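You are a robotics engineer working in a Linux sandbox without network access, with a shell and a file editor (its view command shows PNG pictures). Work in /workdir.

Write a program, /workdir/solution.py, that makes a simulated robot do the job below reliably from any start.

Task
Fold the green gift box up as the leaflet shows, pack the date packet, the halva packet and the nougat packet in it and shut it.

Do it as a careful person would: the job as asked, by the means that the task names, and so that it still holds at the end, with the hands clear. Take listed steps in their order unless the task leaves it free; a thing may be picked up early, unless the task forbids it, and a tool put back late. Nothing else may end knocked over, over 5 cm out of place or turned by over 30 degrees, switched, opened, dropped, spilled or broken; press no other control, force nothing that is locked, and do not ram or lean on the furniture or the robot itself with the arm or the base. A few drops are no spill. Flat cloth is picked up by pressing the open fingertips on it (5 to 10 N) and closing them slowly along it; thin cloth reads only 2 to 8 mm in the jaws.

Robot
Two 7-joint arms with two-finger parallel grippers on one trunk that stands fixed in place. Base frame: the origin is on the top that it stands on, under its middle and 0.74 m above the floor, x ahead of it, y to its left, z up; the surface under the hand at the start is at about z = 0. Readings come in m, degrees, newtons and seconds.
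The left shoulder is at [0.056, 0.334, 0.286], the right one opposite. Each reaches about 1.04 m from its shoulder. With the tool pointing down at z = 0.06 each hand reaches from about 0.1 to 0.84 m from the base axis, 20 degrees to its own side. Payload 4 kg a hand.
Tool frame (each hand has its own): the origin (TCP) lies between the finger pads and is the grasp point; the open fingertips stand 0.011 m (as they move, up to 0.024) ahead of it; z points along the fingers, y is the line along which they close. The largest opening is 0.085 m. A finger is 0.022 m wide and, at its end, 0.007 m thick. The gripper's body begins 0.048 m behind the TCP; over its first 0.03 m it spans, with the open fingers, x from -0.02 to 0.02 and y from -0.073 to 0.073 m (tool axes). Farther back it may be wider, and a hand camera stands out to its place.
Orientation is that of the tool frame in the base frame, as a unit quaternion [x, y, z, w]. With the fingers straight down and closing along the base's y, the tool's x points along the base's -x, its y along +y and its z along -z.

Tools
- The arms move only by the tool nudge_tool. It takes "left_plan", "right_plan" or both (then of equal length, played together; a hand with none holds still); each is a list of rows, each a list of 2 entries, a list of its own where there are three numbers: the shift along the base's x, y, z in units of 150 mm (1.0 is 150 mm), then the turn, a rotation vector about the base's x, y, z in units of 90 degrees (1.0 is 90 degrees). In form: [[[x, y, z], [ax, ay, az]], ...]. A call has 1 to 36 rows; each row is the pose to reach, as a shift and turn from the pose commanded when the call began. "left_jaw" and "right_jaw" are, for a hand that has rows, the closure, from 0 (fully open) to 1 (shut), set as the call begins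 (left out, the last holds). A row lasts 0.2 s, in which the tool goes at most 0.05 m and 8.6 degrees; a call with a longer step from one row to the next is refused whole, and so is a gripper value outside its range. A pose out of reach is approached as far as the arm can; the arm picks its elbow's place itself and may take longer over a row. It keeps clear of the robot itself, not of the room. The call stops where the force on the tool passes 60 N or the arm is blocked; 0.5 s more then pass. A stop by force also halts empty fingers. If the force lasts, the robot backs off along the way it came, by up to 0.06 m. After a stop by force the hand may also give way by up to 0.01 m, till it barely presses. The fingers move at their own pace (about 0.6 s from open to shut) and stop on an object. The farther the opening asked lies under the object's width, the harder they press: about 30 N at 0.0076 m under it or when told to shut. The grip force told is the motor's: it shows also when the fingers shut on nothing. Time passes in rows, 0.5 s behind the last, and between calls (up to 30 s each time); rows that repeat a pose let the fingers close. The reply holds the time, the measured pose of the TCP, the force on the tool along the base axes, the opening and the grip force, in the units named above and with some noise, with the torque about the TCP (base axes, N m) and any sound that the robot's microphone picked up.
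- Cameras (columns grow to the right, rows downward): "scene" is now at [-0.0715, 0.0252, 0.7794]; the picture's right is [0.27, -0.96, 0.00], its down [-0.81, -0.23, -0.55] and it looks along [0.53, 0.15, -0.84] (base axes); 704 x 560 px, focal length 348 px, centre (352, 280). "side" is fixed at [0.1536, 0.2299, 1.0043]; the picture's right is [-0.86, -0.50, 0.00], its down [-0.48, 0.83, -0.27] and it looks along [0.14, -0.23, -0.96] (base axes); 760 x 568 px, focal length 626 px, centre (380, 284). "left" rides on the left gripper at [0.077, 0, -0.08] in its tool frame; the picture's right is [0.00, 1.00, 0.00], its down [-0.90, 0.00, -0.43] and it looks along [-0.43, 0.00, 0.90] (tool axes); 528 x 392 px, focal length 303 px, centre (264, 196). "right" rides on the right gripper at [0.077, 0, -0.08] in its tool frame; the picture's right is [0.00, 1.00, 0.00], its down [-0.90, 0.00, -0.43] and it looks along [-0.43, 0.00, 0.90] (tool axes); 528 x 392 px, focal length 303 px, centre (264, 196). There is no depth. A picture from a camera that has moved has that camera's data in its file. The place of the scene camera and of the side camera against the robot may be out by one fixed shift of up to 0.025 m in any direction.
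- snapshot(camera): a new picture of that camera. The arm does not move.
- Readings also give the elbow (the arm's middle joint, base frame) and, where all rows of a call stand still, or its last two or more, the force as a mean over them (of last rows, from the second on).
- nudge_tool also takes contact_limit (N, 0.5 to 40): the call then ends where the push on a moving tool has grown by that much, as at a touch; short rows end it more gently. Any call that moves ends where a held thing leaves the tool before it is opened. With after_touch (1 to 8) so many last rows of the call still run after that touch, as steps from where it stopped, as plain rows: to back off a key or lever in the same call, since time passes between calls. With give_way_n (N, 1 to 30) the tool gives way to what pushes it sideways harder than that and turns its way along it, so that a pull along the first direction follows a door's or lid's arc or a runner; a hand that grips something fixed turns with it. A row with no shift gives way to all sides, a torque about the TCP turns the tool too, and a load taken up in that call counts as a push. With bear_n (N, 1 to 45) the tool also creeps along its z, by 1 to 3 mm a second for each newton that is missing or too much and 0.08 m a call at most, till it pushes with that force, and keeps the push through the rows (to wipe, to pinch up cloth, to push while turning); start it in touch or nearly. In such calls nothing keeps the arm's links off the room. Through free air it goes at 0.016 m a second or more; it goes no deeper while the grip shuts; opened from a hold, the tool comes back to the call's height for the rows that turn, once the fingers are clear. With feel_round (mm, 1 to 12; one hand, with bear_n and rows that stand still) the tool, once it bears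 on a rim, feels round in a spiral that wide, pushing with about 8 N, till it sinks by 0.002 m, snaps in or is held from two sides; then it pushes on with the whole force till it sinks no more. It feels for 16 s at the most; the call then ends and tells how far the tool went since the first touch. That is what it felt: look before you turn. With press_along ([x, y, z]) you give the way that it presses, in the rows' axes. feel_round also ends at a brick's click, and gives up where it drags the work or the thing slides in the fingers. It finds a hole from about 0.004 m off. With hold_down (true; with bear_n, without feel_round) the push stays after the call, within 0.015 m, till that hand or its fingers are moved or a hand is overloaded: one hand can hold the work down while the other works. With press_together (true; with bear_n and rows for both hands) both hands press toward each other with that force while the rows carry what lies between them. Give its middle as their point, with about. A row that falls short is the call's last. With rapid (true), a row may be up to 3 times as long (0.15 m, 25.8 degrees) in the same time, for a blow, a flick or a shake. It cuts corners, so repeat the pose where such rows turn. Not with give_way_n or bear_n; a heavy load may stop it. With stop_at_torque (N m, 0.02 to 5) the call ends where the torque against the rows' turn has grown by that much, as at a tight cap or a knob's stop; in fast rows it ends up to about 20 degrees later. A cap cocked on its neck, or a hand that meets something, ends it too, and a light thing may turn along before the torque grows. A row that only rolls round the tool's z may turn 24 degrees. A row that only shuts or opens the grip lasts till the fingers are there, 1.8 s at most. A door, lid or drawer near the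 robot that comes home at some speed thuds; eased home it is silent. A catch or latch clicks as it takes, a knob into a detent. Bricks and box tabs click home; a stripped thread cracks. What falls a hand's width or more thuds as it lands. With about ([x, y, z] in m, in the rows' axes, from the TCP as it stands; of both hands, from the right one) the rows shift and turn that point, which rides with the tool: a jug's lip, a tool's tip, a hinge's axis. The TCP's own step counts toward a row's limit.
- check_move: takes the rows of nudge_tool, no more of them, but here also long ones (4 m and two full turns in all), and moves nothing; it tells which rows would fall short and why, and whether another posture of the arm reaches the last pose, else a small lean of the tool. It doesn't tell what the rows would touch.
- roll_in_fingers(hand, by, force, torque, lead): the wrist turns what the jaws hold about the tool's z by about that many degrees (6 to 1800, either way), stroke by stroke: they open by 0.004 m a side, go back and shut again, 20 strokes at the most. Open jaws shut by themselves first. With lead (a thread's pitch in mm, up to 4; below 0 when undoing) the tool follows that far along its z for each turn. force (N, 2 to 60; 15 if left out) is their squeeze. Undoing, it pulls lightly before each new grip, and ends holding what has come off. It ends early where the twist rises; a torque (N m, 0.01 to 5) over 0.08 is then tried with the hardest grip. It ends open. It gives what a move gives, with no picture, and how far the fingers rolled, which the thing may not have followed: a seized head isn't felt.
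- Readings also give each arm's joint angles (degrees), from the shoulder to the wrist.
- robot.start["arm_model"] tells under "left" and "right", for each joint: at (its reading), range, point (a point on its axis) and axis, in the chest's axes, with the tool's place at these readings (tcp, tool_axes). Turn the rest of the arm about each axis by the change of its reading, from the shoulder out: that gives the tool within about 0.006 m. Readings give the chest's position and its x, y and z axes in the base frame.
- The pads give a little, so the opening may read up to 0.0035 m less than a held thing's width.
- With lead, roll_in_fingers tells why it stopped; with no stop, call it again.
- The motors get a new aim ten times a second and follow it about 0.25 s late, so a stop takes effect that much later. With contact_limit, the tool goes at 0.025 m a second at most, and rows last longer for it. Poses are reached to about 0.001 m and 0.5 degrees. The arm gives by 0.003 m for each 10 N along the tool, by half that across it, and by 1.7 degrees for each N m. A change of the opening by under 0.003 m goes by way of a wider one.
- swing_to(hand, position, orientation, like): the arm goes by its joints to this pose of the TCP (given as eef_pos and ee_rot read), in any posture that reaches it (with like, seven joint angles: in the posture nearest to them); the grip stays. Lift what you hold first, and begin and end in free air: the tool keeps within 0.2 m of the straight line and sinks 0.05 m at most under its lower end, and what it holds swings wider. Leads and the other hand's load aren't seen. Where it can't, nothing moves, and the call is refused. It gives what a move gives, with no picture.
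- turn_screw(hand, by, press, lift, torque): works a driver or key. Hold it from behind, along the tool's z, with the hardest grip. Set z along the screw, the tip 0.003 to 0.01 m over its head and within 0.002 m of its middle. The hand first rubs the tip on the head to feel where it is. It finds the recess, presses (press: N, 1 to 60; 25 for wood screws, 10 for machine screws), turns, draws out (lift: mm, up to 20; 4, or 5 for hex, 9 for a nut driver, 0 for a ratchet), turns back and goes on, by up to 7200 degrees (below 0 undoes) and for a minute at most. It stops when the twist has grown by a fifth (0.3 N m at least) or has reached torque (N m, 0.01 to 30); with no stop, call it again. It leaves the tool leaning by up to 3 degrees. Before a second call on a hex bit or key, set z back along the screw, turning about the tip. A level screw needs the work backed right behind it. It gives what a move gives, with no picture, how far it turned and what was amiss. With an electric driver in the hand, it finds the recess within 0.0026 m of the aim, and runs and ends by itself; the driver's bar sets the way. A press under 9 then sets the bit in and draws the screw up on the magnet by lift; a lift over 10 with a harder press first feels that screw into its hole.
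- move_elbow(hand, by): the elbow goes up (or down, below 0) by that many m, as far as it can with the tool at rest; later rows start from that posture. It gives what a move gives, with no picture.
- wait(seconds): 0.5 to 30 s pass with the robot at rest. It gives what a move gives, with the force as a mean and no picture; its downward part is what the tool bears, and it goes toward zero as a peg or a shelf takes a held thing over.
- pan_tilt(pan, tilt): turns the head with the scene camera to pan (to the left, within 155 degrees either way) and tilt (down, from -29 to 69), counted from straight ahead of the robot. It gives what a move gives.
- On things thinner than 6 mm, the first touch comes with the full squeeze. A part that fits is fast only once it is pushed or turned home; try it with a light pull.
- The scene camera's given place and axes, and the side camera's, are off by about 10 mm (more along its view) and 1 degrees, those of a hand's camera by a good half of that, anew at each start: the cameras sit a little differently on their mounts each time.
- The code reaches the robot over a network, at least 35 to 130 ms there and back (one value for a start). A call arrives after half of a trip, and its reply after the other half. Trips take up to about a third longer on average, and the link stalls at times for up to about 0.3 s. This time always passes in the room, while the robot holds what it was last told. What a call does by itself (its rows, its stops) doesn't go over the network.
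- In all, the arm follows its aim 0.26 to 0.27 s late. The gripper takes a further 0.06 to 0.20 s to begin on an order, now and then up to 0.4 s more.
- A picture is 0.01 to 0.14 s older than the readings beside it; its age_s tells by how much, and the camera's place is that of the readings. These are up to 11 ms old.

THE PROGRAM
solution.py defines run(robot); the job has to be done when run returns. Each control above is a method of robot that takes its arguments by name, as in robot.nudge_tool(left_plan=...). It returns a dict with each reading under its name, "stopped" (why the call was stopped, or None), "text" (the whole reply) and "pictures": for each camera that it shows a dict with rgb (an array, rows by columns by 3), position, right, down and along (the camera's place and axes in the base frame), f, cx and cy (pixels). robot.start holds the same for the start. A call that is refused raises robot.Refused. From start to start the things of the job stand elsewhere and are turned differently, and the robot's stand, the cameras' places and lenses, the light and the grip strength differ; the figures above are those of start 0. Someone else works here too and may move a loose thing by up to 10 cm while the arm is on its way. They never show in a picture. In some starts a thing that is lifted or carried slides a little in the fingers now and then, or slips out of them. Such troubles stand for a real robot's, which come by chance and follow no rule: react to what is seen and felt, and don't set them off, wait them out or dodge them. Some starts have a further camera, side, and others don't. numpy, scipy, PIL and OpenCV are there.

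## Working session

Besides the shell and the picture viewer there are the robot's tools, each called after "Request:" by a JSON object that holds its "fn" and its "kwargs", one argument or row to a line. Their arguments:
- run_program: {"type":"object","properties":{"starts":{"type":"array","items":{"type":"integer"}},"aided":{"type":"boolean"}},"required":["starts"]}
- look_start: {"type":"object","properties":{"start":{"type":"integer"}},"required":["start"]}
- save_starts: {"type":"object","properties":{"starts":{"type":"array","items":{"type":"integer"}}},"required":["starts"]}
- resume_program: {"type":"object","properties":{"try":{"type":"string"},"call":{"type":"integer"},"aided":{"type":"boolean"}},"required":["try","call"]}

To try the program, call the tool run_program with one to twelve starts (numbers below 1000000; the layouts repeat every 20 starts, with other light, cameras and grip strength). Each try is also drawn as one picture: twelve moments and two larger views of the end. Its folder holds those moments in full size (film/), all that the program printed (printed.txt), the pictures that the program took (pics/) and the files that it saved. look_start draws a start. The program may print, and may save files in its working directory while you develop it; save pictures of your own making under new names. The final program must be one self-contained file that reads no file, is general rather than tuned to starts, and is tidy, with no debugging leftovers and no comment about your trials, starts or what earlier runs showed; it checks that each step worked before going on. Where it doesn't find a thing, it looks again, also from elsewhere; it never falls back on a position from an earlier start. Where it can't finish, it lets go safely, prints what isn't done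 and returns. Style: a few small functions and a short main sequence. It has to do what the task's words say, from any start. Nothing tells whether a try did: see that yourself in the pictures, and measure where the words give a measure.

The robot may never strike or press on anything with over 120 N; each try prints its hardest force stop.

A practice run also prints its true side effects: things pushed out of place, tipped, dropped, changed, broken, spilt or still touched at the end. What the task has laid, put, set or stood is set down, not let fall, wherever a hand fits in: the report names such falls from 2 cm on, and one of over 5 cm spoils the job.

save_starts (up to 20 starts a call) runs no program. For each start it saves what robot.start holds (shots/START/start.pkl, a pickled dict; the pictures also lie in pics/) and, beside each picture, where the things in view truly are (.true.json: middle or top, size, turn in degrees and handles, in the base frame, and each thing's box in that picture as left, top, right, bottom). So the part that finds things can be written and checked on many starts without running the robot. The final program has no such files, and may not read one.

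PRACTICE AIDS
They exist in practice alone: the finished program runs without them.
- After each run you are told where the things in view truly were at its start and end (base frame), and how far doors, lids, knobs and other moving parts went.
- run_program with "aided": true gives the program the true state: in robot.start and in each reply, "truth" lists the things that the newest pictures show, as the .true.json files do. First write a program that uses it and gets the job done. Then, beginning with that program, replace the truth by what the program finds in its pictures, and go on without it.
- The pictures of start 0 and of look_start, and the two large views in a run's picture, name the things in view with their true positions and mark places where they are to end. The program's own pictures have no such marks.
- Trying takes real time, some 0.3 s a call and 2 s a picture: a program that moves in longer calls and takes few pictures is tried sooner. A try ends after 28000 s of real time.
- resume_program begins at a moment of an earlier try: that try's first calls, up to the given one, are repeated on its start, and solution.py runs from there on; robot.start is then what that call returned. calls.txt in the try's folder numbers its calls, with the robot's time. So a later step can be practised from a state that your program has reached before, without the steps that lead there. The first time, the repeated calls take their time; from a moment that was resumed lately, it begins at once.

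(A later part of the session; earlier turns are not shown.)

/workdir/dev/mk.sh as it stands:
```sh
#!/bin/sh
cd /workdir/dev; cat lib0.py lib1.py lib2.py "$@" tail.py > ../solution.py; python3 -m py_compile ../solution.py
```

```bash
cd /workdir/src; cat e_arms.py f_plan.py
```

```text
# ---------------------------------------------------------------- moving

HOME = {'left': at((350, 520, 226), tool(135)), 'right': at((330, -250, 226), tool(-135))}
POSTURE = {'left': [-40, 10, -10, 110, 0, 60, 77], 'right': [10, 5, -10, 118, 0, 55, 28]}


def in_rows(start, goals, step):
    """Divides the hands' ways into rows that are short enough."""
    rows = []
    for goal in goals:
        lengths = np.linalg.norm([difference(a, b) for a, b in zip(start, goal)], axis=2)
        count = max(1, int(np.ceil(np.max(lengths / (step, min(8, step / 2))))))
        rows += [[between(a, b, k / count) for a, b in zip(start, goal)] for k in range(1, count + 1)]
        start = goal
    return rows


class Arms:
    """Moves the hands through poses in the base frame and keeps the last readings."""

    def __init__(self, robot):
        self.robot, self.reply, self.clicks = robot, robot.start, 0
        self.aims = {hand: self.pose(hand) for hand in SIGN}

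    def pose(self, hand):
        pose = shift(*np.multiply(self.reply[f'{hand}_eef_pos'], 1000))
        pose[:3, :3] = Rotation.from_quat(self.reply[f'{hand}_ee_rot']).as_matrix()
        return pose

    def opening(self, hand):
        return 1000 * self.reply[f'{hand}_opening']

    def plan(self, hand, poses):
        return [np.divide(difference(self.aims[hand], pose), [[150], [90]]).tolist() for pose in poses]

    def can_go(self, hand, poses):
        return 'every row is in reach' in self.robot.check_move(**{f'{hand}_plan': self.plan(hand, poses)})['text']

    def go(self, paths, step=45, opening=None, **options):
        """Returns True if the way ended early at the touch that contact_limit asks for."""
        if opening is not None:
            options.update({f'{hand}_jaw': float(np.clip(1 - opening / 85, 0, 1)) for hand in paths})
        rows = list(zip(*paths.values()))
        while rows:
            rows = in_rows([self.aims[hand] for hand in paths], rows, step)
            done = min(len(rows), 22)
            plans = {f'{hand}_plan': self.plan(hand, poses) for hand, poses in zip(paths, zip(*rows[:done]))}
            self.reply = self.robot.nudge_tool(**plans, **options)
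            self.clicks += ' '.join(re.findall('heard:.*', self.reply['text'])).count('click')
            stop = self.reply['stopped']
            self.aims.update({hand: self.pose(hand) if stop or 'bear_n' in options else pose for hand, pose in zip(paths, rows[done - 1])})
            if stop and 'held thing left' in stop:
                done = int(re.search(r'row (\d+)', stop).group(1)) - 1
            elif stop and 'contact_limit' in options:
                return True
            elif stop or re.search('out of reach|would meet', self.reply['text']):
                self.aims.update({hand: self.pose(hand) for hand in paths})
                raise Trouble(stop or 'a hand cannot get where it should')
            rows = rows[done:]
        return False

    def perform(self, moves, box=np.eye(4)):
        for move in moves:
            path = [box @ pose for pose in move.path]
            self.go({move.hand: path}, move.step, move.opening)
            if move.push:
                self.go({move.hand: path[-1:] * 6}, bear_n=move.push, hold_down=True, press_along=[0, 0, -1])
            if move.wait:
                self.reply = self.robot.wait(seconds=move.wait)

    def go_home(self, turning=True):
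        """Lifts the hands, takes them out of the picture and gives the arms their usual posture."""
        ends = {hand: HOME[hand] if turning else shift(*difference(aim, HOME[hand])[0]) @ aim for hand, aim in self.aims.items()}
        self.go({hand: [over(self.aims[hand])] for hand in SIGN})
        with suppress(Trouble):
            self.go({hand: [ends[hand]] for hand in SIGN})
        for hand, pose in HOME.items():
            self.reply = self.robot.swing_to(hand=hand, position=(pose[:3, 3] / 1000).tolist(), like=POSTURE[hand],
                                             orientation=Rotation.from_matrix(pose[:3, :3]).as_quat().tolist())
        self.aims = {hand: self.pose(hand) for hand in SIGN}

    def let_go(self, hands):
        """Opens the hands while it lifts them, one after the other."""
        for hand in hands:
            self.aims[hand] = pose = self.pose(hand)
            with suppress(Trouble):
                self.go({hand: [pose] * 3 + [shift(z=20) @ pose]}, 20, self.opening(hand) + 15)
                self.go({hand: [self.aims[hand]] * 2 + [over(pose)]}, 20, self.opening(hand) + 30)


class Eyes:
    """Takes pictures, with each camera's mount corrected as far as it is known."""

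    def __init__(self, robot):
        self.robot = robot
        self.mounts = {camera: np.zeros(6) for camera in ('scene', 'left', 'right')}

    def view(self, camera='scene'):
        return View(self.robot.snapshot(camera=camera)['pictures'][camera], camera, self.mounts[camera])


def look_around(arms, eyes, hand, point):
    """Pictures of the table around a point, from three sides."""
    views = []
    for yaw in (225, 135, 45):
        arms.go({hand: [at((*point[:2], HIGH), tool(SIGN[hand] * yaw))]}, opening=85)
        views.append(eyes.view(hand))
    arms.go_home()
    return views


def locate(view, box, folds):
    """The box's pose: near where it was or where its green is, whichever fits the outline better."""
    guesses = box, search_box(view, box, folds, range(-30, 31, 2))
    box, count = max((fit_box([view], [guess], folds) for guess in guesses), key=lambda fit: fit[1])
    if count < 25:
        raise Trouble('the outline of the box is not in sight')
    return box


def compare(view, box, folds, ignored):
    """How many pixels disagree with the box so folded, how many it covers, and where it then lies."""
    with suppress(Trouble):
        box = locate(view, box, folds)
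    green, covered = greenness(view.rgb), silhouette(view, box, folds) > 0
    patches = ndimage.label(green > 0)[0]
    card = (green > 0) & np.isin(patches, patches[covered])
    with_print = ndimage.binary_fill_holes(ndimage.binary_closing(card, iterations=3))
    return ndimage.binary_opening(np.where(covered, (green < 0) & ~with_print, card) & ~ignored).sum(), covered.sum(), box


def apart(first, second):
    """How far two poses are apart, with a degree counted as a millimetre."""
    return np.linalg.norm(difference(first, second))


def calibrate(arms, eyes):
    """Finds the flat blank, and corrects all cameras by looking at it from several sides."""
    for _ in range(3):
        views = [eyes.view()]
        guess = search_box(views[0], np.eye(4), {}, range(-180, 180, 3))
        for hand, sign in SIGN.items():
            views += look_around(arms, eyes, hand, apply(guess, (90, sign * 70, 0)))
        if apart(locate(views[0], guess, {}), locate(eyes.view(), guess, {})) < 2:
            return fit_box(views, [search_box(view, guess, {}, range(-6, 7, 2)) for view in views], {}, eyes.mounts)[0]
    raise Trouble('the blank does not lie still')


# ---------------------------------------------------------------- choosing places

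SHOULDER = {hand: np.array([58, 334 * sign, 286]) for hand, sign in SIGN.items()}
UPPER_ARM, FOREARM, WRIST = 420.8, 314.3, 309


def unit(vectors):
    return vectors / np.linalg.norm(vectors, axis=-1, keepdims=True)


def shortfall(margin, wanted):
    return 4 * np.maximum(0, 1 - margin / wanted) ** 2


def elbow_and_wrist(hand, poses, swivel):
    """Where they are, from the shoulder, when the elbow is swung outward by that angle."""
    wrist = (poses[..., :3, 3] - WRIST * poses[..., :3, 2] - SHOULDER[hand]).astype(np.float32)
    stretch, ahead = np.linalg.norm(wrist, axis=-1, keepdims=True), unit(wrist)
    leftward = unit(np.cross([0, 0, 1], ahead))
    sideways = cos(swivel) * np.cross(ahead, leftward) + sin(swivel) * SIGN[hand] * leftward
    bend = np.clip((stretch ** 2 + UPPER_ARM ** 2 - FOREARM ** 2) / (2 * stretch * UPPER_ARM), -1, 1)
    return UPPER_ARM * (bend * ahead + np.sqrt(1 - bend ** 2) * sideways), wrist


def reach_margin(hand, paths):
    """How far the elbow and wrist joints stay from their ends along each path, in about degrees."""
    margins = []
    for swivel in (-25, 10, 50):
        elbow, wrist = elbow_and_wrist(hand, paths, swivel)
        x, y, z = np.einsum('pki,pkij->jpk', unit(wrist - elbow), paths[..., :3, :3])
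        pitch, roll = np.degrees([np.arccos(np.clip(z, -1, 1)), np.unwrap(np.arctan2(y, x))])
        margins.append(np.minimum(117 - pitch, 175 - abs(roll)))
    stretch = np.linalg.norm(wrist, axis=-1)
    return np.min([np.max(margins, axis=0), (stretch - 240) / 2.5, (715 - stretch) / 5], axis=(0, 2))


def arm_margin(hand, paths):
    """How far a wrist stays from the other upper arm along the two hands' paths, beyond what they need."""
    other = OTHER[hand]
    wrist = elbow_and_wrist(hand, paths[hand], 0)[1] + SHOULDER[hand] - SHOULDER[other]
    elbow = elbow_and_wrist(other, paths[other], -10)[0]
    nearest = elbow * np.clip((wrist * elbow).sum(axis=-1, keepdims=True) / UPPER_ARM ** 2, 0, 1)
    return np.linalg.norm(wrist - nearest, axis=-1).min(axis=1) - 85


def both_paths(moves, poses):
    """Both hands' poses at the same moments, from home and back, if the moves are made in each of the frames."""
    home = {hand: np.broadcast_to(pose, poses.shape) for hand, pose in HOME.items()}
    moments = [home]
    for move in moves:
        moments += [{**moments[-1], move.hand: poses @ pose} for pose in move.path]
    return {hand: np.stack([moment[hand] for moment in moments + [home]], axis=1) for hand in SIGN}


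def strain(moves, poses):
    """How near the moves bring the arms to their limits and to each other."""
    paths = both_paths(moves, poses)
    return sum(shortfall(reach_margin(hand, paths[hand]), 8) + shortfall(arm_margin(hand, paths), 25) for hand in SIGN)


def hand_points(opening):
    """Points on the fingertips, the knuckles, the body and the camera, in the tool frame."""
    parts = (rectangle(22, opening + 14, finger_length(opening)), rectangle(40, 122 + opening / 3.5, -63),
             rectangle(76, 76, -70), rectangle(30, 40, -50) + (80, 0, 0))
    return np.vstack([np.vstack([corners, along_outline(corners, 30)[0]]) for corners in parts])


def thinned(points):
    """The lowest of the points in each square centimetre."""
    points = points[np.argsort(points[:, 2])]
    return points[np.unique(points[:, :2] // 10, axis=0, return_index=True)[1]]


def swept(moves):
    points, last = [], {}
    for move in moves:
        start, opening = last.get(move.hand, (move.path[0], 0))
        last[move.hand] = move.path[-1], opening if move.opening is None else move.opening
        shape = hand_points(last[move.hand][1])
        points += [apply(pose, shape) for pose, in in_rows([start], zip(move.path), 25)]
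    points = np.vstack(points)
    return thinned(points[points[:, 2] < 200])


def box_points(folds):
    sides = [apply(pose, along_outline(np.array([(x, y, 0) for x, y in PANELS[name][3]]), 8)[0]) for name, pose in panel_poses(folds).items()]
    return thinned(np.vstack(sides))


def cells_under(points):
    """The cells of TABLE inside the points' convex outline."""
    mask = np.zeros(TABLE.shape[:2], np.uint8)
    corners = np.round((points[:, 1::-1] - TABLE[0, 0, ::-1]) / CELL).astype(np.int32)
    return cv2.fillConvexPoly(mask, cv2.convexHull(corners), 1) > 0


def cells_at(points):
    mask = np.zeros(TABLE.shape[:2], bool)
    mask[tuple(np.clip((points[:, :2] - TABLE[0, 0]) // CELL, 0, np.subtract(mask.shape, 1)).astype(int).T)] = True
    return mask


def distance_to(cells):
    """Each cell's distance from the marked ones; below zero inside them."""
    return CELL * (ndimage.distance_transform_edt(~cells) - ndimage.distance_transform_edt(cells)).astype(np.float32)


def room(distances, poses, points, height=25):
    """For each pose, how far the points stay from things that are that high at their rim and rise inward."""
    flat = np.einsum('pij,nj->pni', poses[:, :2, :2], points[:, :2]) + poses[:, None, :2, 3]
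    cells = ((flat - TABLE[0, 0]) / CELL)[..., ::-1].astype(np.float32)
    away = cv2.remap(distances, cells, None, cv2.INTER_LINEAR, borderMode=cv2.BORDER_REPLICATE)
    return (away + 0.6 * np.maximum(points[:, 2] - height, 0)).min(axis=1)


def shadow(points, view):
    """The cells of TABLE that a thing with these corners stands on or hides."""
    eye = view.pose[:3, 3]
    return cells_under(np.vstack([points, eye + (points - eye) * eye[2] / (eye[2] - points[:, 2:])]))


MAST = cells_under(rectangle(92, 46) + (20, 0, 0))
COLUMNS = [rectangle(120, 110, 340) + point * (1, 1, 0) for point in SHOULDER.values()]


def risk(moves, poses, low, tall):
    """How near the moves come to low things, tall things and the arms' limits, if made in each of the frames."""
    points = swept(moves)
    return shortfall(room(low, poses, points), 10) + shortfall(room(tall, poses, points, np.inf), 12) + strain(moves, poses)


def things_on_table(view, box, packets):
    """The cells of TABLE that hold something other than the flat blank and the packets."""
    ours = [shadow(corners, view) for corners in COLUMNS + [apply(packet.pose, rectangle(*packet.size)) for packet in packets]]
    free = bare_table(view, box) | (distance_to(np.any(ours, axis=0)) < 18)
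    return np.any([ndimage.binary_opening(~free, np.ones((4, 4))), *map(cells_under, COLUMNS)], axis=0)


def footprint(packet):
    return cells_under(apply(packet.pose, rectangle(*packet.size)))


def frames(places):
    poses = np.tile(np.eye(4), (len(places), 1, 1))
    poses[:, :3, :3] = Rotation.from_rotvec(np.radians(places) * (0, 0, 1)).as_matrix()
    poses[:, :2, 3] = places[:, :2]
    return poses


BOX_PLACES = list(itertools.product(range(240, 421, 15), range(20, 341, 20), range(-36, 37, 9)))
PACKET_PLACES = frames(np.array(list(itertools.product(range(90, 611, 20), range(-320, 561, 20), range(-180, 180, 30)))))


def choose_place(box, folds, stage, things, packets):
    """The pose to bring the box to for the stage's steps, and the points that box and hands pass on the way and there."""
    places = np.array([place_of(box), *BOX_PLACES])
    poses, halfway = frames(places), frames((places + places[0]) / 2)
    travel = np.linalg.norm((places - places[0]) * (1, 1, 3), axis=1)
    low, tall = distance_to(things), distance_to(MAST)
    routines = [step.hold + step.work for step in stage]
    outline, hands = box_points(folds), swept(sum(routines, []))
    moving = 1 + travel / 250 + risk(towing(folds)[0], poses, low, tall)
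    moving += shortfall(np.minimum(room(low, halfway, outline), room(low, poses, outline)), 8)
    cost = sum(risk(moves, poses, low, tall) for moves in routines) + (travel > 0) * moving
    for packet in packets:
        away = distance_to(footprint(packet))
        nearest = np.min([room(away, halfway, outline), room(away, poses, outline), room(away, poses, hands)], axis=0)
        cost += np.minimum(shortfall(nearest, 12), 1.2)
    best = cost.argmin()
    choose_place.cost = cost[best]
    return poses[best], np.vstack([apply(halfway[best], outline), apply(poses[best], outline), apply(poses[best], hands)])


def plan_stages(box, folds, stages, things, packets):
    """The box's pose for the first stage, the points passed in all of them, and the packets that lie in the way."""
    places, passed, blocking = [box], [], []
    for stage in stages:
        free = [packet for packet in packets if packet.name not in blocking]
        place, points = choose_place(places[-1], folds, stage, things, free)
        blocking += [packet.name for packet in free if room(distance_to(footprint(packet)), np.eye(4)[None], points)[0] < 5]
        places, passed = places + [place], passed + [points]
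        folds = {**folds, **{crease: angle for step in stage for crease, angle in step.folds.items()}}
    return places[1:], thinned(np.vstack(passed)), blocking


def grasp(hand, packet, lean=0, offset=0):
    """The way down around a packet, in its frame."""
    pose = at((offset, 0, max(packet.grip_height, 4 + 11 * abs(sin(lean)))), tool(0, lean), packet.size[1])
    return Move(hand, [over(pose), shift(z=120) @ pose, shift(z=35) @ pose, pose], packet.size[1] + 22)


def heading(hand, pose):
    """The pose's yaw, counted the way round that the wrist can turn from home."""
    return (place_of(pose)[2] - 135 * SIGN[hand] + 180) % 360 - 180 + 135 * SIGN[hand]


def route(hand, start, end, box, folds):
    """A carried packet's poses from above the start to above the end. It goes round the mast and the lid, and turns in the open."""
    def way_out(pose):
        x, y, _ = (np.linalg.inv(box) @ pose)[:3, 3]
        if x < 10 or 'back' not in folds:
            return [pose[:2, 3], np.maximum(pose[:2, 3], (180, -np.inf))]
        side = np.copysign(max(abs(y), 200), y)
        return list(apply(box, [(x, y, 0), (x, side, 0), (-20, side, 0)])[:, :2])

    first, last = way_out(start), way_out(end)[::-1]
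    points = first + [(first[-1] + last[0]) / 2] + last
    yaws = np.interp(range(len(points)), (1, len(points) - 2), (heading(hand, start), heading(hand, end)))
    return shift(z=90) @ frames(np.c_[points, yaws])


def grasp_choices(packet, low, tall, goal=None):
    """Grasps by rising risk, each with the packet turned end for end as the grasp has it. For a goal they are upright."""
    choices = []
    for hand, end, lean, offset in itertools.product(SIGN, (0, 180), (0, -18, 18, -36, 36), (0, -20, 20)):
        if goal is None or lean == offset == 0:
            move, pose = grasp(hand, packet, lean, offset), packet.pose @ spin(z=end)
            cost = risk([move], pose[None], low, tall)[0] + (abs(lean) + abs(offset)) / 60 - SIGN[hand] * (pose[1, 3] - 100) / 2000
            if goal is not None:
                cost += strain([move], goal[None])[0] + abs(heading(hand, pose) - heading(hand, goal)) / 900
            choices.append((cost, move, packet._replace(pose=pose)))
    return sorted(choices, key=lambda choice: choice[0])


def choose_spot(packet, move, table, passed, low, tall):
    """Where to set a packet down with that grasp: on the table, clear of the passed points and easy to grasp again."""
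    outline = along_outline(rectangle(*packet.size[:2]), 10)[0]
    poses = PACKET_PLACES[room(distance_to(~table), PACKET_PLACES, outline) > 0]
    needed = distance_to(np.any([ndimage.binary_dilation(cells_at(passed[passed[:, 2] < height]), iterations=reach)
                                 for height, reach in ((30, 4), (45, 2))], axis=0))
    cost = shortfall(room(needed, poses, outline), 15) + shortfall(room(low, poses, outline), 15)
    cost += risk([move], poses, low, tall) + risk([grasp(move.hand, packet)], poses, low, tall)
    cost += np.linalg.norm(poses[:, :2, 3] - packet.pose[:2, 3], axis=1) / 500
    choose_spot.cost = cost.min()
    return poses[cost.argmin()]
```

```bash
cd /workdir/src; cat g_job.py h_main.py z_dev.py; cat mk.sh; cat /tmp/ed.py
```

```text
# ---------------------------------------------------------------- the job

SLOTS = {'date': 1, 'halva': -1, 'nougat': 0}
LOOKOUTS = ((250, 300), (250, -50), (480, 300), (480, -50))


def folded(stages):
    return {crease: angle for stage in stages for step in stage for crease, angle in step.folds.items()}


class Job:
    """What is known of the box, the loose packets and the table, and the work on them."""

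    def __init__(self, robot):
        self.arms, self.eyes = Arms(robot), Eyes(robot)
        self.folds, self.shape, self.packets, self.set_aside = {}, {}, {packet.name: packet for packet in PACKETS}, {}
        self.box = self.centres = self.things = self.table = self.other_green = None

    def survey(self):
        self.arms.go_home(turning=False)
        self.box = calibrate(self.arms, self.eyes)
        view = self.eyes.view()
        self.centres = TABLE[::2, ::2][distance_to(bare_table(view, self.box))[::2, ::2] < 50]
        self.other_green = ndimage.binary_dilation(greenness(view.rgb) > 0, iterations=2)
        self.other_green &= ~ndimage.binary_dilation(silhouette(view, self.box, {}), iterations=5)
        self.find_packets(view)
        self.things = things_on_table(view, self.box, self.packets.values())
        outlines = [apply(packet.pose, rectangle(*packet.size)) for packet in self.packets.values()]
        self.table = cells_under(np.vstack([*outlines, apply(self.box, box_points({})), *COLUMNS]))

    def look(self):
        """With the hands at home, finds the box and the loose packets anew."""
        view = self.eyes.view()
        self.box = locate(view, self.box, self.shape)
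        self.find_packets(view)

    def find_packets(self, view):
        hidden = cv2.dilate(silhouette(view, self.box, self.shape), np.ones((9, 9)))
        for name, packet in self.packets.items():
            near = self.centres if packet.pose is None else around(packet.pose, 112, 8)
            score, seen = search_packet(view, packet, near)
            if score > 0.6:
                self.packets[name] = seen
            elif packet.pose is None:
                self.packets[name] = self.search(seen)
            elif not cv2.remap(hidden, view.project(packet.pose[None, None, :3, 3]).astype(np.float32), None, 0):
                score, seen = search_packet(view, packet, around(packet.pose, 8))
                self.packets[name] = seen if score > 0.3 else self.search(packet)

    def search(self, packet):
        """Looks for a packet with the hands' cameras."""
        finds = []
        for x, y in (np.clip(packet.pose[:2, 3], (250, -150), (480, 400)), *LOOKOUTS):
            views = look_around(self.arms, self.eyes, 'left' if y > 100 else 'right', (x, y))
            finds += [search_packet(view, packet, self.centres) for view in views]
            score, seen = max(finds, key=lambda find: find[0])
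            if score > 0.72:
                break
        if score < 0.55:
            raise Trouble(f'the {packet.name} packet is nowhere to be seen')
        return seen

    def obstacles(self, name, *boxes):
        """The distances from the low and from the tall things that a hand has to mind when it handles that packet."""
        low = [footprint(packet) for packet in self.packets.values() if packet.name != name]
        upright = [points[points[:, 2] > 30] for points in (apply(box, box_points(folds)) for box, folds in boxes)]
        tall = [cells_under(points) for points in upright if len(points)]
        return distance_to(np.any([self.things, *low], axis=0)), distance_to(np.any([MAST, *tall], axis=0))

    def prepare(self, stages):
        """Sets aside the packets that would be in the way or hard to grasp, and moves the box to suit the first stage."""
        tows = 0
        for _ in range(12):
            self.look()
            places, passed, blocking = plan_stages(self.box, self.folds, stages, self.things, list(self.packets.values()))
            finished = places[-1], folded(FOLDING)
            awkward = [name for name, packet in self.packets.items()
                       if np.linalg.norm(packet.pose[:2, 3] - self.set_aside.get(name, np.inf)) > 15
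                       and (name in blocking or grasp_choices(packet, *self.obstacles(name, finished), places[-1])[0][0] > 1)]
            try:
                if awkward:
                    self.move_packet(awkward[0], passed, finished)
                elif apart(places[0], self.box) > 1 and tows < 3:
                    tows += 1
                    self.move_box(places[0])
                else:
                    return
            except Trouble as trouble:
                self.recover(trouble, SIGN)
        raise Trouble('the box cannot be got ready')

    def recover(self, trouble, hands):
        print(f'{trouble}; trying again')
        self.arms.let_go(hands)
        self.arms.go_home()

    def move_box(self, goal):
        grip, release = towing(self.folds)
        self.arms.perform(grip, self.box)
        way = [between(self.box, goal, part) for part in np.linspace(0, 1, 7)]
        self.arms.go({move.hand: [box @ move.path[-1] for box in way] for move in grip}, 10)
        self.arms.perform(release, goal)
        self.arms.go_home()
        self.box = goal

    def carry(self, choices, goal_for):
        """Carries a packet with the first of the grasps whose whole way is in reach. Returns the hand and the goal."""
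        for _, move, packet in choices[:12]:
            hand, down, goal = move.hand, move.path[-1], goal_for(move, packet)
            way = route(hand, packet.pose, goal, self.box, self.folds) @ down
            if self.arms.can_go(hand, [*packet.pose @ move.path, *way, goal @ down]):
                break
        else:
            raise Trouble(f'no hand gets at the {packet.name} packet')
        way[0], reached = shift(z=90) @ self.grip(move, packet), 0
        try:
            for reached, pose in enumerate(way):
                self.arms.go({hand: [pose]}, 25)
                self.check_grip(hand, packet)
            self.set_down(hand, packet, down[2, 3])
        except Trouble:
            if self.holds(hand, packet):
                self.arms.go({hand: way[reached::-1]}, 25)
                self.set_down(hand, packet, down[2, 3])
            else:
                self.packets[packet.name] = packet._replace(pose=frame(*place_of(way[reached])))
            raise
        return hand, goal

    def grip(self, move, packet):
        """Looks at a packet from close by and grips it. Returns the hand's pose."""
        hand, (_, hover, near, down) = move.hand, move.path
        self.arms.perform([move._replace(path=move.path[:2])], packet.pose)
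        score, seen = search_packet(self.eyes.view(hand), packet, around(packet.pose, 24))
        pose = min((seen.pose @ spin(z=end) for end in (0, 180)), key=lambda pose: apart(pose, packet.pose))
        self.seen = score, packet.name, pose
        if score < 0.5 or apart(pose, packet.pose) > 20:
            self.arms.go_home()
            self.packets[packet.name] = self.search(packet)
            raise Trouble(f'the {packet.name} packet is not where it was')
        self.arms.go({hand: [pose @ hover, pose @ near]})
        self.arms.go({hand: [pose @ down]}, 10, contact_limit=6)
        if self.arms.pose(hand)[2, 3] > down[2, 3] + 5:
            raise Trouble(f'the fingers met something above the {packet.name} packet')
        self.arms.go({hand: [self.arms.aims[hand]] * 4}, opening=packet.size[1] - 9)
        self.check_grip(hand, packet)
        return pose @ down

    def holds(self, hand, packet):
        return abs(self.arms.opening(hand) - packet.size[1]) < 6

    def check_grip(self, hand, packet):
        if not self.holds(hand, packet):
            raise Trouble(f'the {packet.name} packet is not in the fingers')

    def set_down(self, hand, packet, height):
        """Lowers the packet in the fingers until it stands, and only then lets go."""
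        above = self.arms.aims[hand]
        self.arms.go({hand: [shift(z=height - 3 - above[2, 3]) @ above]}, 10, contact_limit=3)
        self.check_grip(hand, packet)
        if self.arms.pose(hand)[2, 3] > height + 18:
            raise Trouble(f'something is under the {packet.name} packet')
        self.arms.go({hand: [self.arms.aims[hand]] * 3}, opening=packet.size[1] + 5)
        self.arms.go({hand: [above]}, 15)

    def move_packet(self, name, passed, finished):
        now = self.box, self.folds
        _, spot = self.carry(grasp_choices(self.packets[name], *self.obstacles(name, now)),
                             lambda move, packet: choose_spot(packet, move, self.table, passed, *self.obstacles(name, now, finished)))
        self.packets[name], self.set_aside[name] = self.packets[name]._replace(pose=spot), spot[:2, 3]
        self.arms.go_home()

    def pack(self, name):
        """Sets a packet on the box's floor and slides it to its side, where the open fingers would not fit."""
        side = SLOTS[name]
        for _ in range(5):
            self.prepare([SHUTTING])
            try:
                goal = self.box @ shift(4, 26 * side)
                choices = grasp_choices(self.packets[name], *self.obstacles(name, (self.box, self.folds)), goal)
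                hand, _ = self.carry(choices, lambda *_: goal)
                if side:
                    self.arms.perform(slide_packet(hand, side), self.box)
                self.arms.go_home()
            except Trouble as trouble:
                self.recover(trouble, SIGN)
            if self.in_slot(name):
                del self.packets[name]
                return
        raise Trouble(f'the {name} packet cannot be packed')

    def in_slot(self, name):
        view = self.eyes.view()
        self.box = locate(view, self.box, self.shape)
        top = apply(self.box, [(x, 55 * SLOTS[name] + y, 23) for x in range(-10, 31, 2) for y in range(-10, 11, 2)])
        self.share = [100 * np.mean(greenness(view.sample(view.project(top[None]))) > 0)]
        return np.mean(greenness(view.sample(view.project(top[None]))) > 0) < 0.3

    def attempt(self, hold, work):
        try:
            self.arms.perform(hold, self.box)
            if apart(locate(self.eyes.view(), self.box, self.shape), self.box) > 6:
                raise Trouble('the box has moved')
            self.arms.perform(work, self.box)
            self.arms.go_home()
        except Trouble as trouble:
            self.recover(trouble, (work[0].hand, OTHER[work[0].hand]))

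    def shows(self, view, changes, ignored):
        """Whether the picture agrees best with the first of these changes to the folds. Keeps the one that it does."""
        shapes = [{**self.folds, **change} for change in changes]
        fits = [compare(view, self.box, shape, ignored) for shape in shapes]
        best = np.argmin([wrong for wrong, _, _ in fits])
        self.shape, (wrong, area, self.box) = shapes[best], fits[best]
        self.share = [fit[0] for fit in fits] + [area]
        return best == 0 and wrong < 0.17 * area

    def fold(self, step, later):
        """Does a step of the leaflet, and again if the picture or the tabs' silence shows that it did not take."""
        clicks = self.arms.clicks + step.clicks
        changes = [{crease: np.interp(part, (0, 1), (self.folds.get(crease, 0), angle)) for crease, angle in step.folds.items()}
                   for part in (1, 0.5, 0)]
        for tries_left in (2, 1, 0):
            self.prepare(later)
            self.attempt(step.hold, step.again if any(self.shape.get(crease) for crease in step.folds) else step.work)
            if self.shows(self.eyes.view(), changes, self.other_green) and (self.arms.clicks >= clicks or not tries_left):
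                self.folds = self.shape
                return
        raise Trouble('the card does not stay folded')

    def shut(self):
        """Shuts the lid from wherever it stands, until a hand's camera sees from the side that it stays down."""
        step, = SHUTTING
        for _ in range(4):
            elevation = self.shape['lid'] + 87
            if elevation < 100:
                self.prepare([SHUTTING])
                self.attempt(step.hold, step.work)
            else:
                self.attempt([], [*catch_lid(elevation), *tuck_lid(elevation)] if elevation < 160 else list(press_lid()))
            view = look_around(self.arms, self.eyes, 'right', apply(self.box, (70, -130, 0)))[0]
            if self.shows(view, LID_SHAPES, np.False_):
                return
        raise Trouble('the lid does not stay shut')


def run(robot):
    job, stages = Job(robot), FOLDING + (SHUTTING,)
    work = [('look at the table', job.survey)]
    for number, stage in enumerate(FOLDING):
        work += [(step.name, partial(job.fold, step, (stage[k:], *stages[number + 1:]))) for k, step in enumerate(stage)]
    work += [(f'pack the {name} packet', partial(job.pack, name)) for name in SLOTS] + [('shut the lid', job.shut)]
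    work = resume(job, work)
    try:
        while work:
            work[0][1]()
            report(job, work.pop(0)[0])
        print('The box is folded, packed and shut.')
    except (Trouble, robot.Refused) as trouble:
        print(f'Stopped: {trouble}. Not done: {", ".join(name for name, _ in work)}.')
        job.arms.let_go(SIGN)


import pickle, time
np.set_printoptions(precision=0, suppress=True, linewidth=170)
TRUTH = {}
PREV = {}
LOG = []
class Spy:
    def __init__(s, robot):
        s._r = robot; s.start = robot.start; s.Refused = robot.Refused; s.n = 0; s.t = 0; s.note(robot.start); s.fmax = 0
    def note(s, r):
        for t in r.get('truth') or []: TRUTH[t['name']] = t
        s.t = r.get('time', s.t); s.last = r
    def __getattr__(s, k):
        f = getattr(s._r, k)
        def g(**a):
            r = f(**a); s.n += 1
            if isinstance(r, dict):
                s.note(r)
                LOG.append('%d %s t=%s %s | %s' % (s.n, k, r.get('time'), {q: v for q, v in a.items() if 'plan' not in q}, r['text'].replace('\n', '; ')))
            return r
        return g
def truebox():
    t = TRUTH['green gift box']; return frame(t['centre'][0]*1000, t['centre'][1]*1000, t['yaw']+90)
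def truepacket(name):
    t = TRUTH[name + ' packet']; return shift(z=t['centre'][2]*1000) @ frame(t['centre'][0]*1000, t['centre'][1]*1000, t['yaw'])
def angles():
    A = {''.join(w[0] for w in k[15:].split()): t['now'] for k, t in TRUTH.items() if 'now' in t and k.startswith('green')}
    d = {k: v for k, v in A.items() if abs(v-PREV.get(k, 0)) > 2.5}; PREV.update(d)
    return ' '.join('%s=%.0f' % kv for kv in sorted(d.items()))
def f1(a): return '(' + ' '.join('%.1f' % v for v in a) + ')'
def f0(a): return '(' + ' '.join('%.0f' % v for v in a) + ')'
def err(box): return f1(place_of(np.linalg.inv(box) @ truebox())) if 'green gift box' in TRUTH else ''
def keep(name, thing): pickle.dump(thing, open(name+'.pkl', 'wb'))
def note(*a):
    LOG.append('#### ' + ' '.join(map(str, a))); open('log.txt', 'w').write('\n'.join(LOG))
def report(job, name):
    r = job.arms.robot; extra = ''
    if name.startswith('pack') and TRUTH:
        job.eyes.view(); extra = ' '.join(p.name[0] + f0(place_of(np.linalg.inv(truebox()) @ truepacket(p.name))) for p in PACKETS if p.name not in job.packets)
    line = '%d t%.0f %s: %s e%s %s %s c%d %s' % (r.n, r.t, name.replace('fold the ', ''), f0(place_of(job.box)), err(job.box), angles(), f0(getattr(job, 'share', [])), job.arms.clicks, extra)
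    job.share = []
    note(line)
    if RESUME or name.startswith("shut") or name.endswith(("left side", "flap", "nougat packet")): print(line)
    keep('state_%03d' % r.n, {k: v for k, v in job.__dict__.items() if k in ('box', 'folds', 'shape', 'centres', 'things', 'table', 'other_green', 'set_aside')} | dict(mounts=job.eyes.mounts, packets={k: p.pose for k, p in job.packets.items()}))
def traced(name):
    f = getattr(Job, name)
    def g(job, *a):
        n = job.arms.robot.n; r = f(job, *a)
        if name == 'move_box': job.look(); line = 'tow %s off %s' % (f0(place_of(a[0])), f0(place_of(np.linalg.inv(a[0]) @ job.box)))
        if name == 'move_packet': line = 'aside %s %s %.1f' % (a[0], f0(place_of(job.packets[a[0]].pose)), choose_spot.cost)
        if name == 'search': line = 'search %s %s' % (a[0].name, f0(place_of(r.pose)))
        if name == 'grip': line = 'grip %s %s %.2f %s' % (a[1].name, a[0].hand, job.seen[0], f1((place_of(np.linalg.inv(job.seen[2]) @ truepacket(a[1].name)) + 90) % 180 - 90) if TRUTH else '')
        if name == 'recover': line = 'recovered'
        if name not in ('move_box', 'recover'): print('  %d %s' % (n, line))
        note(line); return r
    setattr(Job, name, g)
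for _n in ('move_box', 'move_packet', 'search', 'grip', 'recover'): traced(_n)
_run = run
def run(robot):
    try: _run(Spy(robot))
    finally: note('end')

RESUME = RESUMES = LAST = None
def resume(job, work):
    global RESUME
    if RESUMES: RESUME = RESUMES[min(RESUMES, key=lambda t: abs(t - job.arms.robot.start['time']))]
    if not RESUME: return work[:[n for n, _ in work].index(LAST) + 1] if LAST else work
    import zlib, base64
    S = pickle.loads(zlib.decompress(base64.b64decode(RESUME[0]))); job.eyes.mounts = S.pop('mounts'); P = S.pop('packets')
    job.packets = {p.name: p._replace(pose=P[p.name]) for p in PACKETS if p.name in P}; job.__dict__.update({'shape': S['folds'], **S}); job.arms.robot.n = RESUME[2]
    k = [n for n, _ in work].index(RESUME[1]); e = [n for n, _ in work].index(RESUME[3]) + 1 if RESUME[3] else None
    return work[k:e]
def slow(job, moves, cams=('scene',), first=0, last=99, every=1):
    """perform, with a picture and a line after each waypoint"""
    k = 0; A = job.arms
    for move in moves:
        for i, pose in enumerate(move.path):
            if k > last: return
            A.perform([move._replace(path=[pose], wait=move.wait * (i == len(move.path) - 1), push=move.push)], job.box); rep = A.reply; k += 1
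            if k > first and k % every == 0:
                for c in cams: cv2.imwrite('s_%02d_%s.png' % (k, c), A.robot.snapshot(camera=c)['pictures'][c]['rgb'][..., ::-1])
                tip = apply(np.linalg.inv(job.box) @ A.pose(move.hand), (0, 0, finger_length(A.opening(move.hand))))
                print(k, 'c%d' % A.robot.n, 'tip', f0(tip), 'F', f0(rep[move.hand + '_ft_force']), 'e', err(job.box), angles())
SLOW = {}
_fold = Job.fold
def fold(job, step, later):
    if step.name not in SLOW: return _fold(job, step, later)
    job.prepare(later); report(job, 'ready'); job.arms.perform(step.hold, job.box)
    slow(job, step.work, *SLOW[step.name]); job.arms.go_home(); job.shows(step); job.folds = job.shape = {**job.folds, **step.folds}
Job.fold = fold
#!/bin/sh
cd /workdir/src; cat [a-h]_*.py "$@" > ../solution.py; python3 -m py_compile ../solution.py
def sub(f,a,b,n=1):
    s=open(f).read(); assert s.count(a)>=1,(f,a); assert n!=1 or s.count(a)==1,(f,a,s.count(a)); open(f,'w').write(s.replace(a,b))
def cut(f,a,b,new):
    s=open(f).read(); i=s.index(a); j=s.index(b,i) if b else len(s); open(f,'w').write(s[:i]+new+s[j:])
```

```bash
cd /workdir/src; cat c_packets.py; cat res.py lv.py t_plan.py t_lib.py; cat /tmp/bias.py; ls ../runs | tail -20
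```

```text
class Packet(NamedTuple):
    """A packet's name, its size as it lies, how its shades differ from the table's, and how high the fingertips stay on it."""
    name: str
    size: tuple
    contrast: tuple
    grip_height: float
    pose: np.ndarray = None


PACKETS = (Packet('date', (85, 45, 22), (-0.5, 0.7, 0.55), 4),
           Packet('halva', (70, 45, 20), (0.18, 0.05, 0.17), 4),
           Packet('nougat', (80, 34, 20), (-0.05, 0.6, -0.42), 9))
GLARE = np.array([0.4, -0.1, -0.25])


def shades(rgb):
    """Brightness, redness and yellowness, on a scale at which the light only adds to them."""
    red, green, blue = np.moveaxis(np.log(rgb + 4), -1, 0)
    return np.stack([green, 3 * (red - green), 3 * (green - blue)], -1)


def rectangle(length, width, height=0):
    return np.array([(x, y, height) for x, y in symmetric([(-length / 2, width / 2), (length / 2, width / 2)])])


def packet_scores(view, packet, centres, yaw, gap):
    """How well the packet's rim shows in the picture if it lies at each of the centres; 1 at best."""
    points, directions = along_outline(apply(spin(z=yaw), rectangle(*packet.size))[:, :2], 3.5 * gap)
    outward, rim = directions @ [[0, 1], [-1, 0]], centres[:, None] + points
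    hidden = ((view.pose[:2, 3] - rim) * outward).sum(axis=2) < 0
    inside = view.sample(view.project(np.dstack([rim - gap * outward, np.full(hidden.shape, packet.size[2])])))
    outside = view.sample(view.project(np.dstack([rim + gap * outward, packet.size[2] * hidden])))
    likeness = []
    for wanted in (np.array(packet.contrast), 0.45 * np.array(packet.contrast) + 0.55 * GLARE):
        contrast = (shades(inside) - shades(outside)) / (wanted @ wanted)
        likeness.append(np.tanh(1.5 * contrast @ wanted) / (1 + (np.cross(contrast, wanted) ** 2).sum(axis=2)))
    return np.maximum(likeness[0], 0.8 * likeness[1]).mean(axis=1)


def search_packet(view, packet, centres):
    """The best score for the packet near any of the centres, and the packet with that pose."""
    yaws, best = np.arange(0, 180, 12), 0
    for gap, spread in ((4, 1.5), (2.5, 0.5), (1.5, 0)):
        scores = np.array([packet_scores(view, packet, centres, yaw, gap) for yaw in yaws])
        turn, index = np.unravel_index(scores.argmax(), scores.shape)
        best, pose = max(best, scores.max()), frame(*centres[index], yaws[turn])
        centres = centres[index] + spread * np.array(list(itertools.product(range(-5, 6), repeat=2)))
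        yaws = yaws[turn] + 2 * spread * np.arange(-4, 5)
    return best, packet._replace(pose=pose)


def around(pose, reach, spacing=4):
    return pose[:2, 3] + np.array(list(itertools.product(range(-reach, reach + 1, spacing), repeat=2)))


def bare_table(view, box):
    """The cells of TABLE that are under the flat blank, or around it and not cut off by an edge in the picture."""
    fine, coarse = (cv2.GaussianBlur(shades(view.rgb) * (1, 0.5, 0.5), (0, 0), blur) for blur in (1, 1.8))
    pixels = view.project(np.dstack([TABLE, np.zeros(TABLE.shape[:2])])).astype(np.float32)
    edges = cv2.remap(cv2.dilate(np.linalg.norm(fine - coarse, axis=2), np.ones((2, 2))), pixels, None, cv2.INTER_LINEAR)
    blank = ndimage.binary_dilation(cv2.remap(silhouette(view, box, {}), pixels, None, cv2.INTER_NEAREST), iterations=3)
    smooth = ndimage.binary_opening((edges < 0.013) & ~blank, np.ones((4, 4)))
    regions = ndimage.label(smooth)[0]
    labels, contact = np.unique(regions[ndimage.binary_dilation(blank, iterations=3)], return_counts=True)
    things = ~blank & ~np.isin(regions, labels[(labels > 0) & (contact > 20)])
    return ~ndimage.binary_opening(things, np.ones((4, 4)))
# res.py 'step' 'last step' RUN:N [RUN:N ...]  -> builds a dev solution that resumes after call N of any of those runs
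import os,sys,zlib,base64,subprocess,re,pickle
R={}
for a in sys.argv[3:]:
    r,n,*first=a.split(':'); d='/workdir/runs/'+r; n=int(n)
    t=[float(l.split()[1]) for l in open(d+'/calls.txt') if l.split()[0]==str(n)][0]
    R[t]=(base64.b64encode(zlib.compress(open(d+'/state_%03d.pkl'%n,'rb').read())).decode(),first[0] if first else sys.argv[1],n,sys.argv[2] or None,r)
open('/workdir/src/x_res.py','w').write('RESUMES = %r\n'%R)
subprocess.run(['/workdir/src/mk.sh','z_dev.py','x_res.py']+os.environ.get('X','').split()); print(list(R))
import sys,re,glob,numpy as np
d='/workdir/runs/'+sys.argv[1]; a,b=int(sys.argv[2]),int(sys.argv[3]); J=len(sys.argv)>4
last={}
for l in open(d+'/log.txt'):
    if l.startswith('####'):
        if last.get('in'): print(l.strip()[:120])
        continue
    n=int(l.split()[0]); last['in']=a<=n<=b
    if not last['in']: continue
    head,t=l.split(' | ',1); o='%d %s %s'%(n,head.split()[1][:5],head.split()[2][2:])
    m=re.search(r"_jaw': ([\d.]+)",head)
    if m: o+=' j%.0f'%(85*(1-float(m.group(1))))
    for h in('left','right'):
        g=lambda k:np.array(eval(re.search(h+'_'+k+r': ([^;]*)',t).group(1)))
        if h+'_eef_pos' in t:
            p=g('eef_pos')*1000; f=g('ft_force')
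            if np.abs(p-last.get(h,0)).max()>1.5 or np.abs(f).max()>3 or m:
                o+=' %s(%.0f %.0f %.0f) o%.0f'%(h[0].upper(),*p,g('opening')*1000)+(' F(%.0f %.0f %.0f)'%tuple(f) if np.abs(f).max()>2.5 else '')+(' q%s'%g('joint angles').astype(int) if J else '')
            last[h]=p
    extra=[x for x in t.strip().split('; ') if not re.match(r'(left|right)_|time|chest|head|taken|(left|right) joints allow',x)]
    print(o,' '.join(extra)[:170])
import sys,pickle,time
exec(''.join(open(f).read() for f in('a_geometry.py','b_vision.py','c_packets.py','d_steps.py','e_arms.py','f_plan.py','g_job.py')))
np.set_printoptions(precision=0,suppress=True,linewidth=200)
D=pickle.load(open('/tmp/D.pkl','rb')); ims=[]
def maps(n):
    d=D[n]; v=View(d['pic'],'scene',d['mount']); bare=bare_table(v,d['box']); P=[p._replace(pose=d['packets'][p.name]) for p in PACKETS]
    table=cells_under(np.vstack([apply(d['box'],box_points({})),*[apply(p.pose,rectangle(*p.size)) for p in P],[(0,334,0),(0,-334,0)]]))
    return things_on_table(v,d['box'],P),table,P,d['box']
if __name__=='__main__':
  for n in map(int,sys.argv[1:]):
    J=Job.__new__(Job); J.things,J.table,P,box=maps(n); J.packets={p.name:p for p in P}; t=time.time(); out='%2d %s'%(n,place_of(box))
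    costs=[]; cp=choose_place
    def choose_place(*a):
        r=cp(*a); costs.append(choose_place.cost); return r
    places,passed,blocking=plan_stages(box,{},FOLDING+(SHUTTING,),J.things,P); choose_place=cp; fin=places[-1],folded(FOLDING); t=time.time()-t
    for a,b,c in zip([box]+places,places,costs): out+=' | %s %.1f'%(place_of(b).astype(int) if not np.allclose(a,b) else '=',c)
    for p in P:
        g=grasp_choices(p,*J.obstacles(p.name,fin),places[-1])[0][0]
        if p.name in blocking or g>1:
            c,m,p=grasp_choices(p,*J.obstacles(p.name,(box,{})))[0]; spot=choose_spot(p,m,J.table,passed,*J.obstacles(p.name,(box,{}),fin)); J.packets[p.name]=p._replace(pose=spot)
            out+='\n      %s %s %s %.1f -> %s %.1f then %.1f'%('block' if p.name in blocking else 'awk%.0f'%g,p.name,m.hand,c,place_of(spot),choose_spot.cost,grasp_choices(J.packets[p.name],*J.obstacles(p.name,fin),places[-1])[0][0])
    print(out,'%.0fs'%t,flush=True)
import sys,pickle,time,json,glob,os,re
from PIL import Image
exec(''.join(open('/workdir/src/'+f).read() for f in('a_geometry.py','b_vision.py','c_packets.py','d_steps.py','e_arms.py','f_plan.py','g_job.py')))
np.set_printoptions(precision=1,suppress=True,linewidth=200)
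def rundir(r): return '/workdir/runs/'+r
def state(r,n=None):
    fs=sorted(glob.glob(rundir(r)+'/state_*.pkl')); fs=[f for f in fs if n is None or int(f.split('_')[-1][:-4])<=n]; return pickle.load(open(fs[-1],'rb'))
def pic(r,name):
    d=rundir(r); j=json.load(open(f'{d}/pics/{name}.json')); j['rgb']=np.array(Image.open(f'{d}/pics/{name}.png').convert('RGB')); cam=name.split('_')[1]
    return View(j,cam,state(r)['mounts'][cam])
def draw(v,box,models,size=330,scale=2,centre=None):
    im=cv2.resize(np.clip(v.rgb,0,255).astype(np.uint8),None,fx=scale,fy=scale,interpolation=cv2.INTER_CUBIC)
    for folds,col in zip(models,((255,0,0),(0,0,255),(255,255,0))):
        for c in faces_seen(v,box,folds).values(): cv2.polylines(im,[np.round((v.project(apply(box,c))+.5)*scale-.5).astype(np.int32)],True,col,1)
    c=(v.project(apply(box,centre or (60,0,30)))*scale).astype(int); im=cv2.copyMakeBorder(im,size,size,size,size,0)
    return im[c[1]:c[1]+2*size,c[0]:c[0]+2*size,::-1]
def shots(r,cam='scene'):
    """call number -> picture name"""
    d=rundir(r); ns=[int(l.split()[0]) for l in open(d+'/log.txt') if re.match(r"\d+ snapshot.*'%s'"%cam,l)]
    fs=sorted(os.path.basename(f)[:-4] for f in glob.glob(d+'/pics/*_%s.png'%cam))
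    return dict(zip(ns,fs[-len(ns):]))
STEPS=[s for st in FOLDING+(SHUTTING,) for s in st]
def fold_shots(r):
    """(step, folds before, box before, view, line) for each finished fold"""
    sh=shots(r); out=[]
    for l in open(rundir(r)+'/log.txt'):
        m=re.match(r'#### (\d+) t\d+ (.*?):',l)
        if m:
            for k,s in enumerate(STEPS):
                if s.name.replace('fold the ','')==m.group(2):
                    n=int(m.group(1)); out.append((s,folded([STEPS[:k]]),state(r,n)['box'],pic(r,sh[max(q for q in sh if q<=n)]),l.strip()))
    return out
exec(open('/workdir/src/t_lib.py').read())
def cases(runs):
    for r in runs:
        for s,folds,box,v,l in fold_shots(r):
            m=re.search(r'e\(([-\d. ]+)\)',l)
            if m and abs(np.array(m.group(1).split(),float)).max()<20: yield r,s,{**folds,**s.folds},box@frame(*map(float,m.group(1).split())),v
if __name__=='__main__':
  ims=[]
  for r,s,folds,true,v in cases(['063_start42','063_start56','063_start54']):
    if s.name.endswith(('left side','flap')):
        k=7; im=draw(v,true,[],size=260,scale=k*0.62,centre=(10,0,30)).copy(); sc=k*0.62
        c=(v.project(apply(true,(10,0,30)))*sc).astype(int)-260
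        p,px,nm=box_edges(v,true,folds,4)
        for a,b in zip(v.project(apply(true,p)),px):
            cv2.circle(im,tuple(((a+.5)*sc-.5-c).round().astype(int)),1,(0,0,255),-1); cv2.circle(im,tuple(((b+.5)*sc-.5-c).round().astype(int)),1,(0,255,255),-1)
        ims.append(im)
  cv2.imwrite('/workdir/v/sh.png',np.vstack([np.hstack(ims[0::2]),np.hstack(ims[1::2])]))
050_start5
051_start5
052_start5
053_start21
053_start22
053_start30
053_start36
054_start21
055_start21
056_start21
057_start21
058_start21
059_start21
060_start21
061_start21
062_start21
063_start42
063_start48
063_start54
063_start56
```

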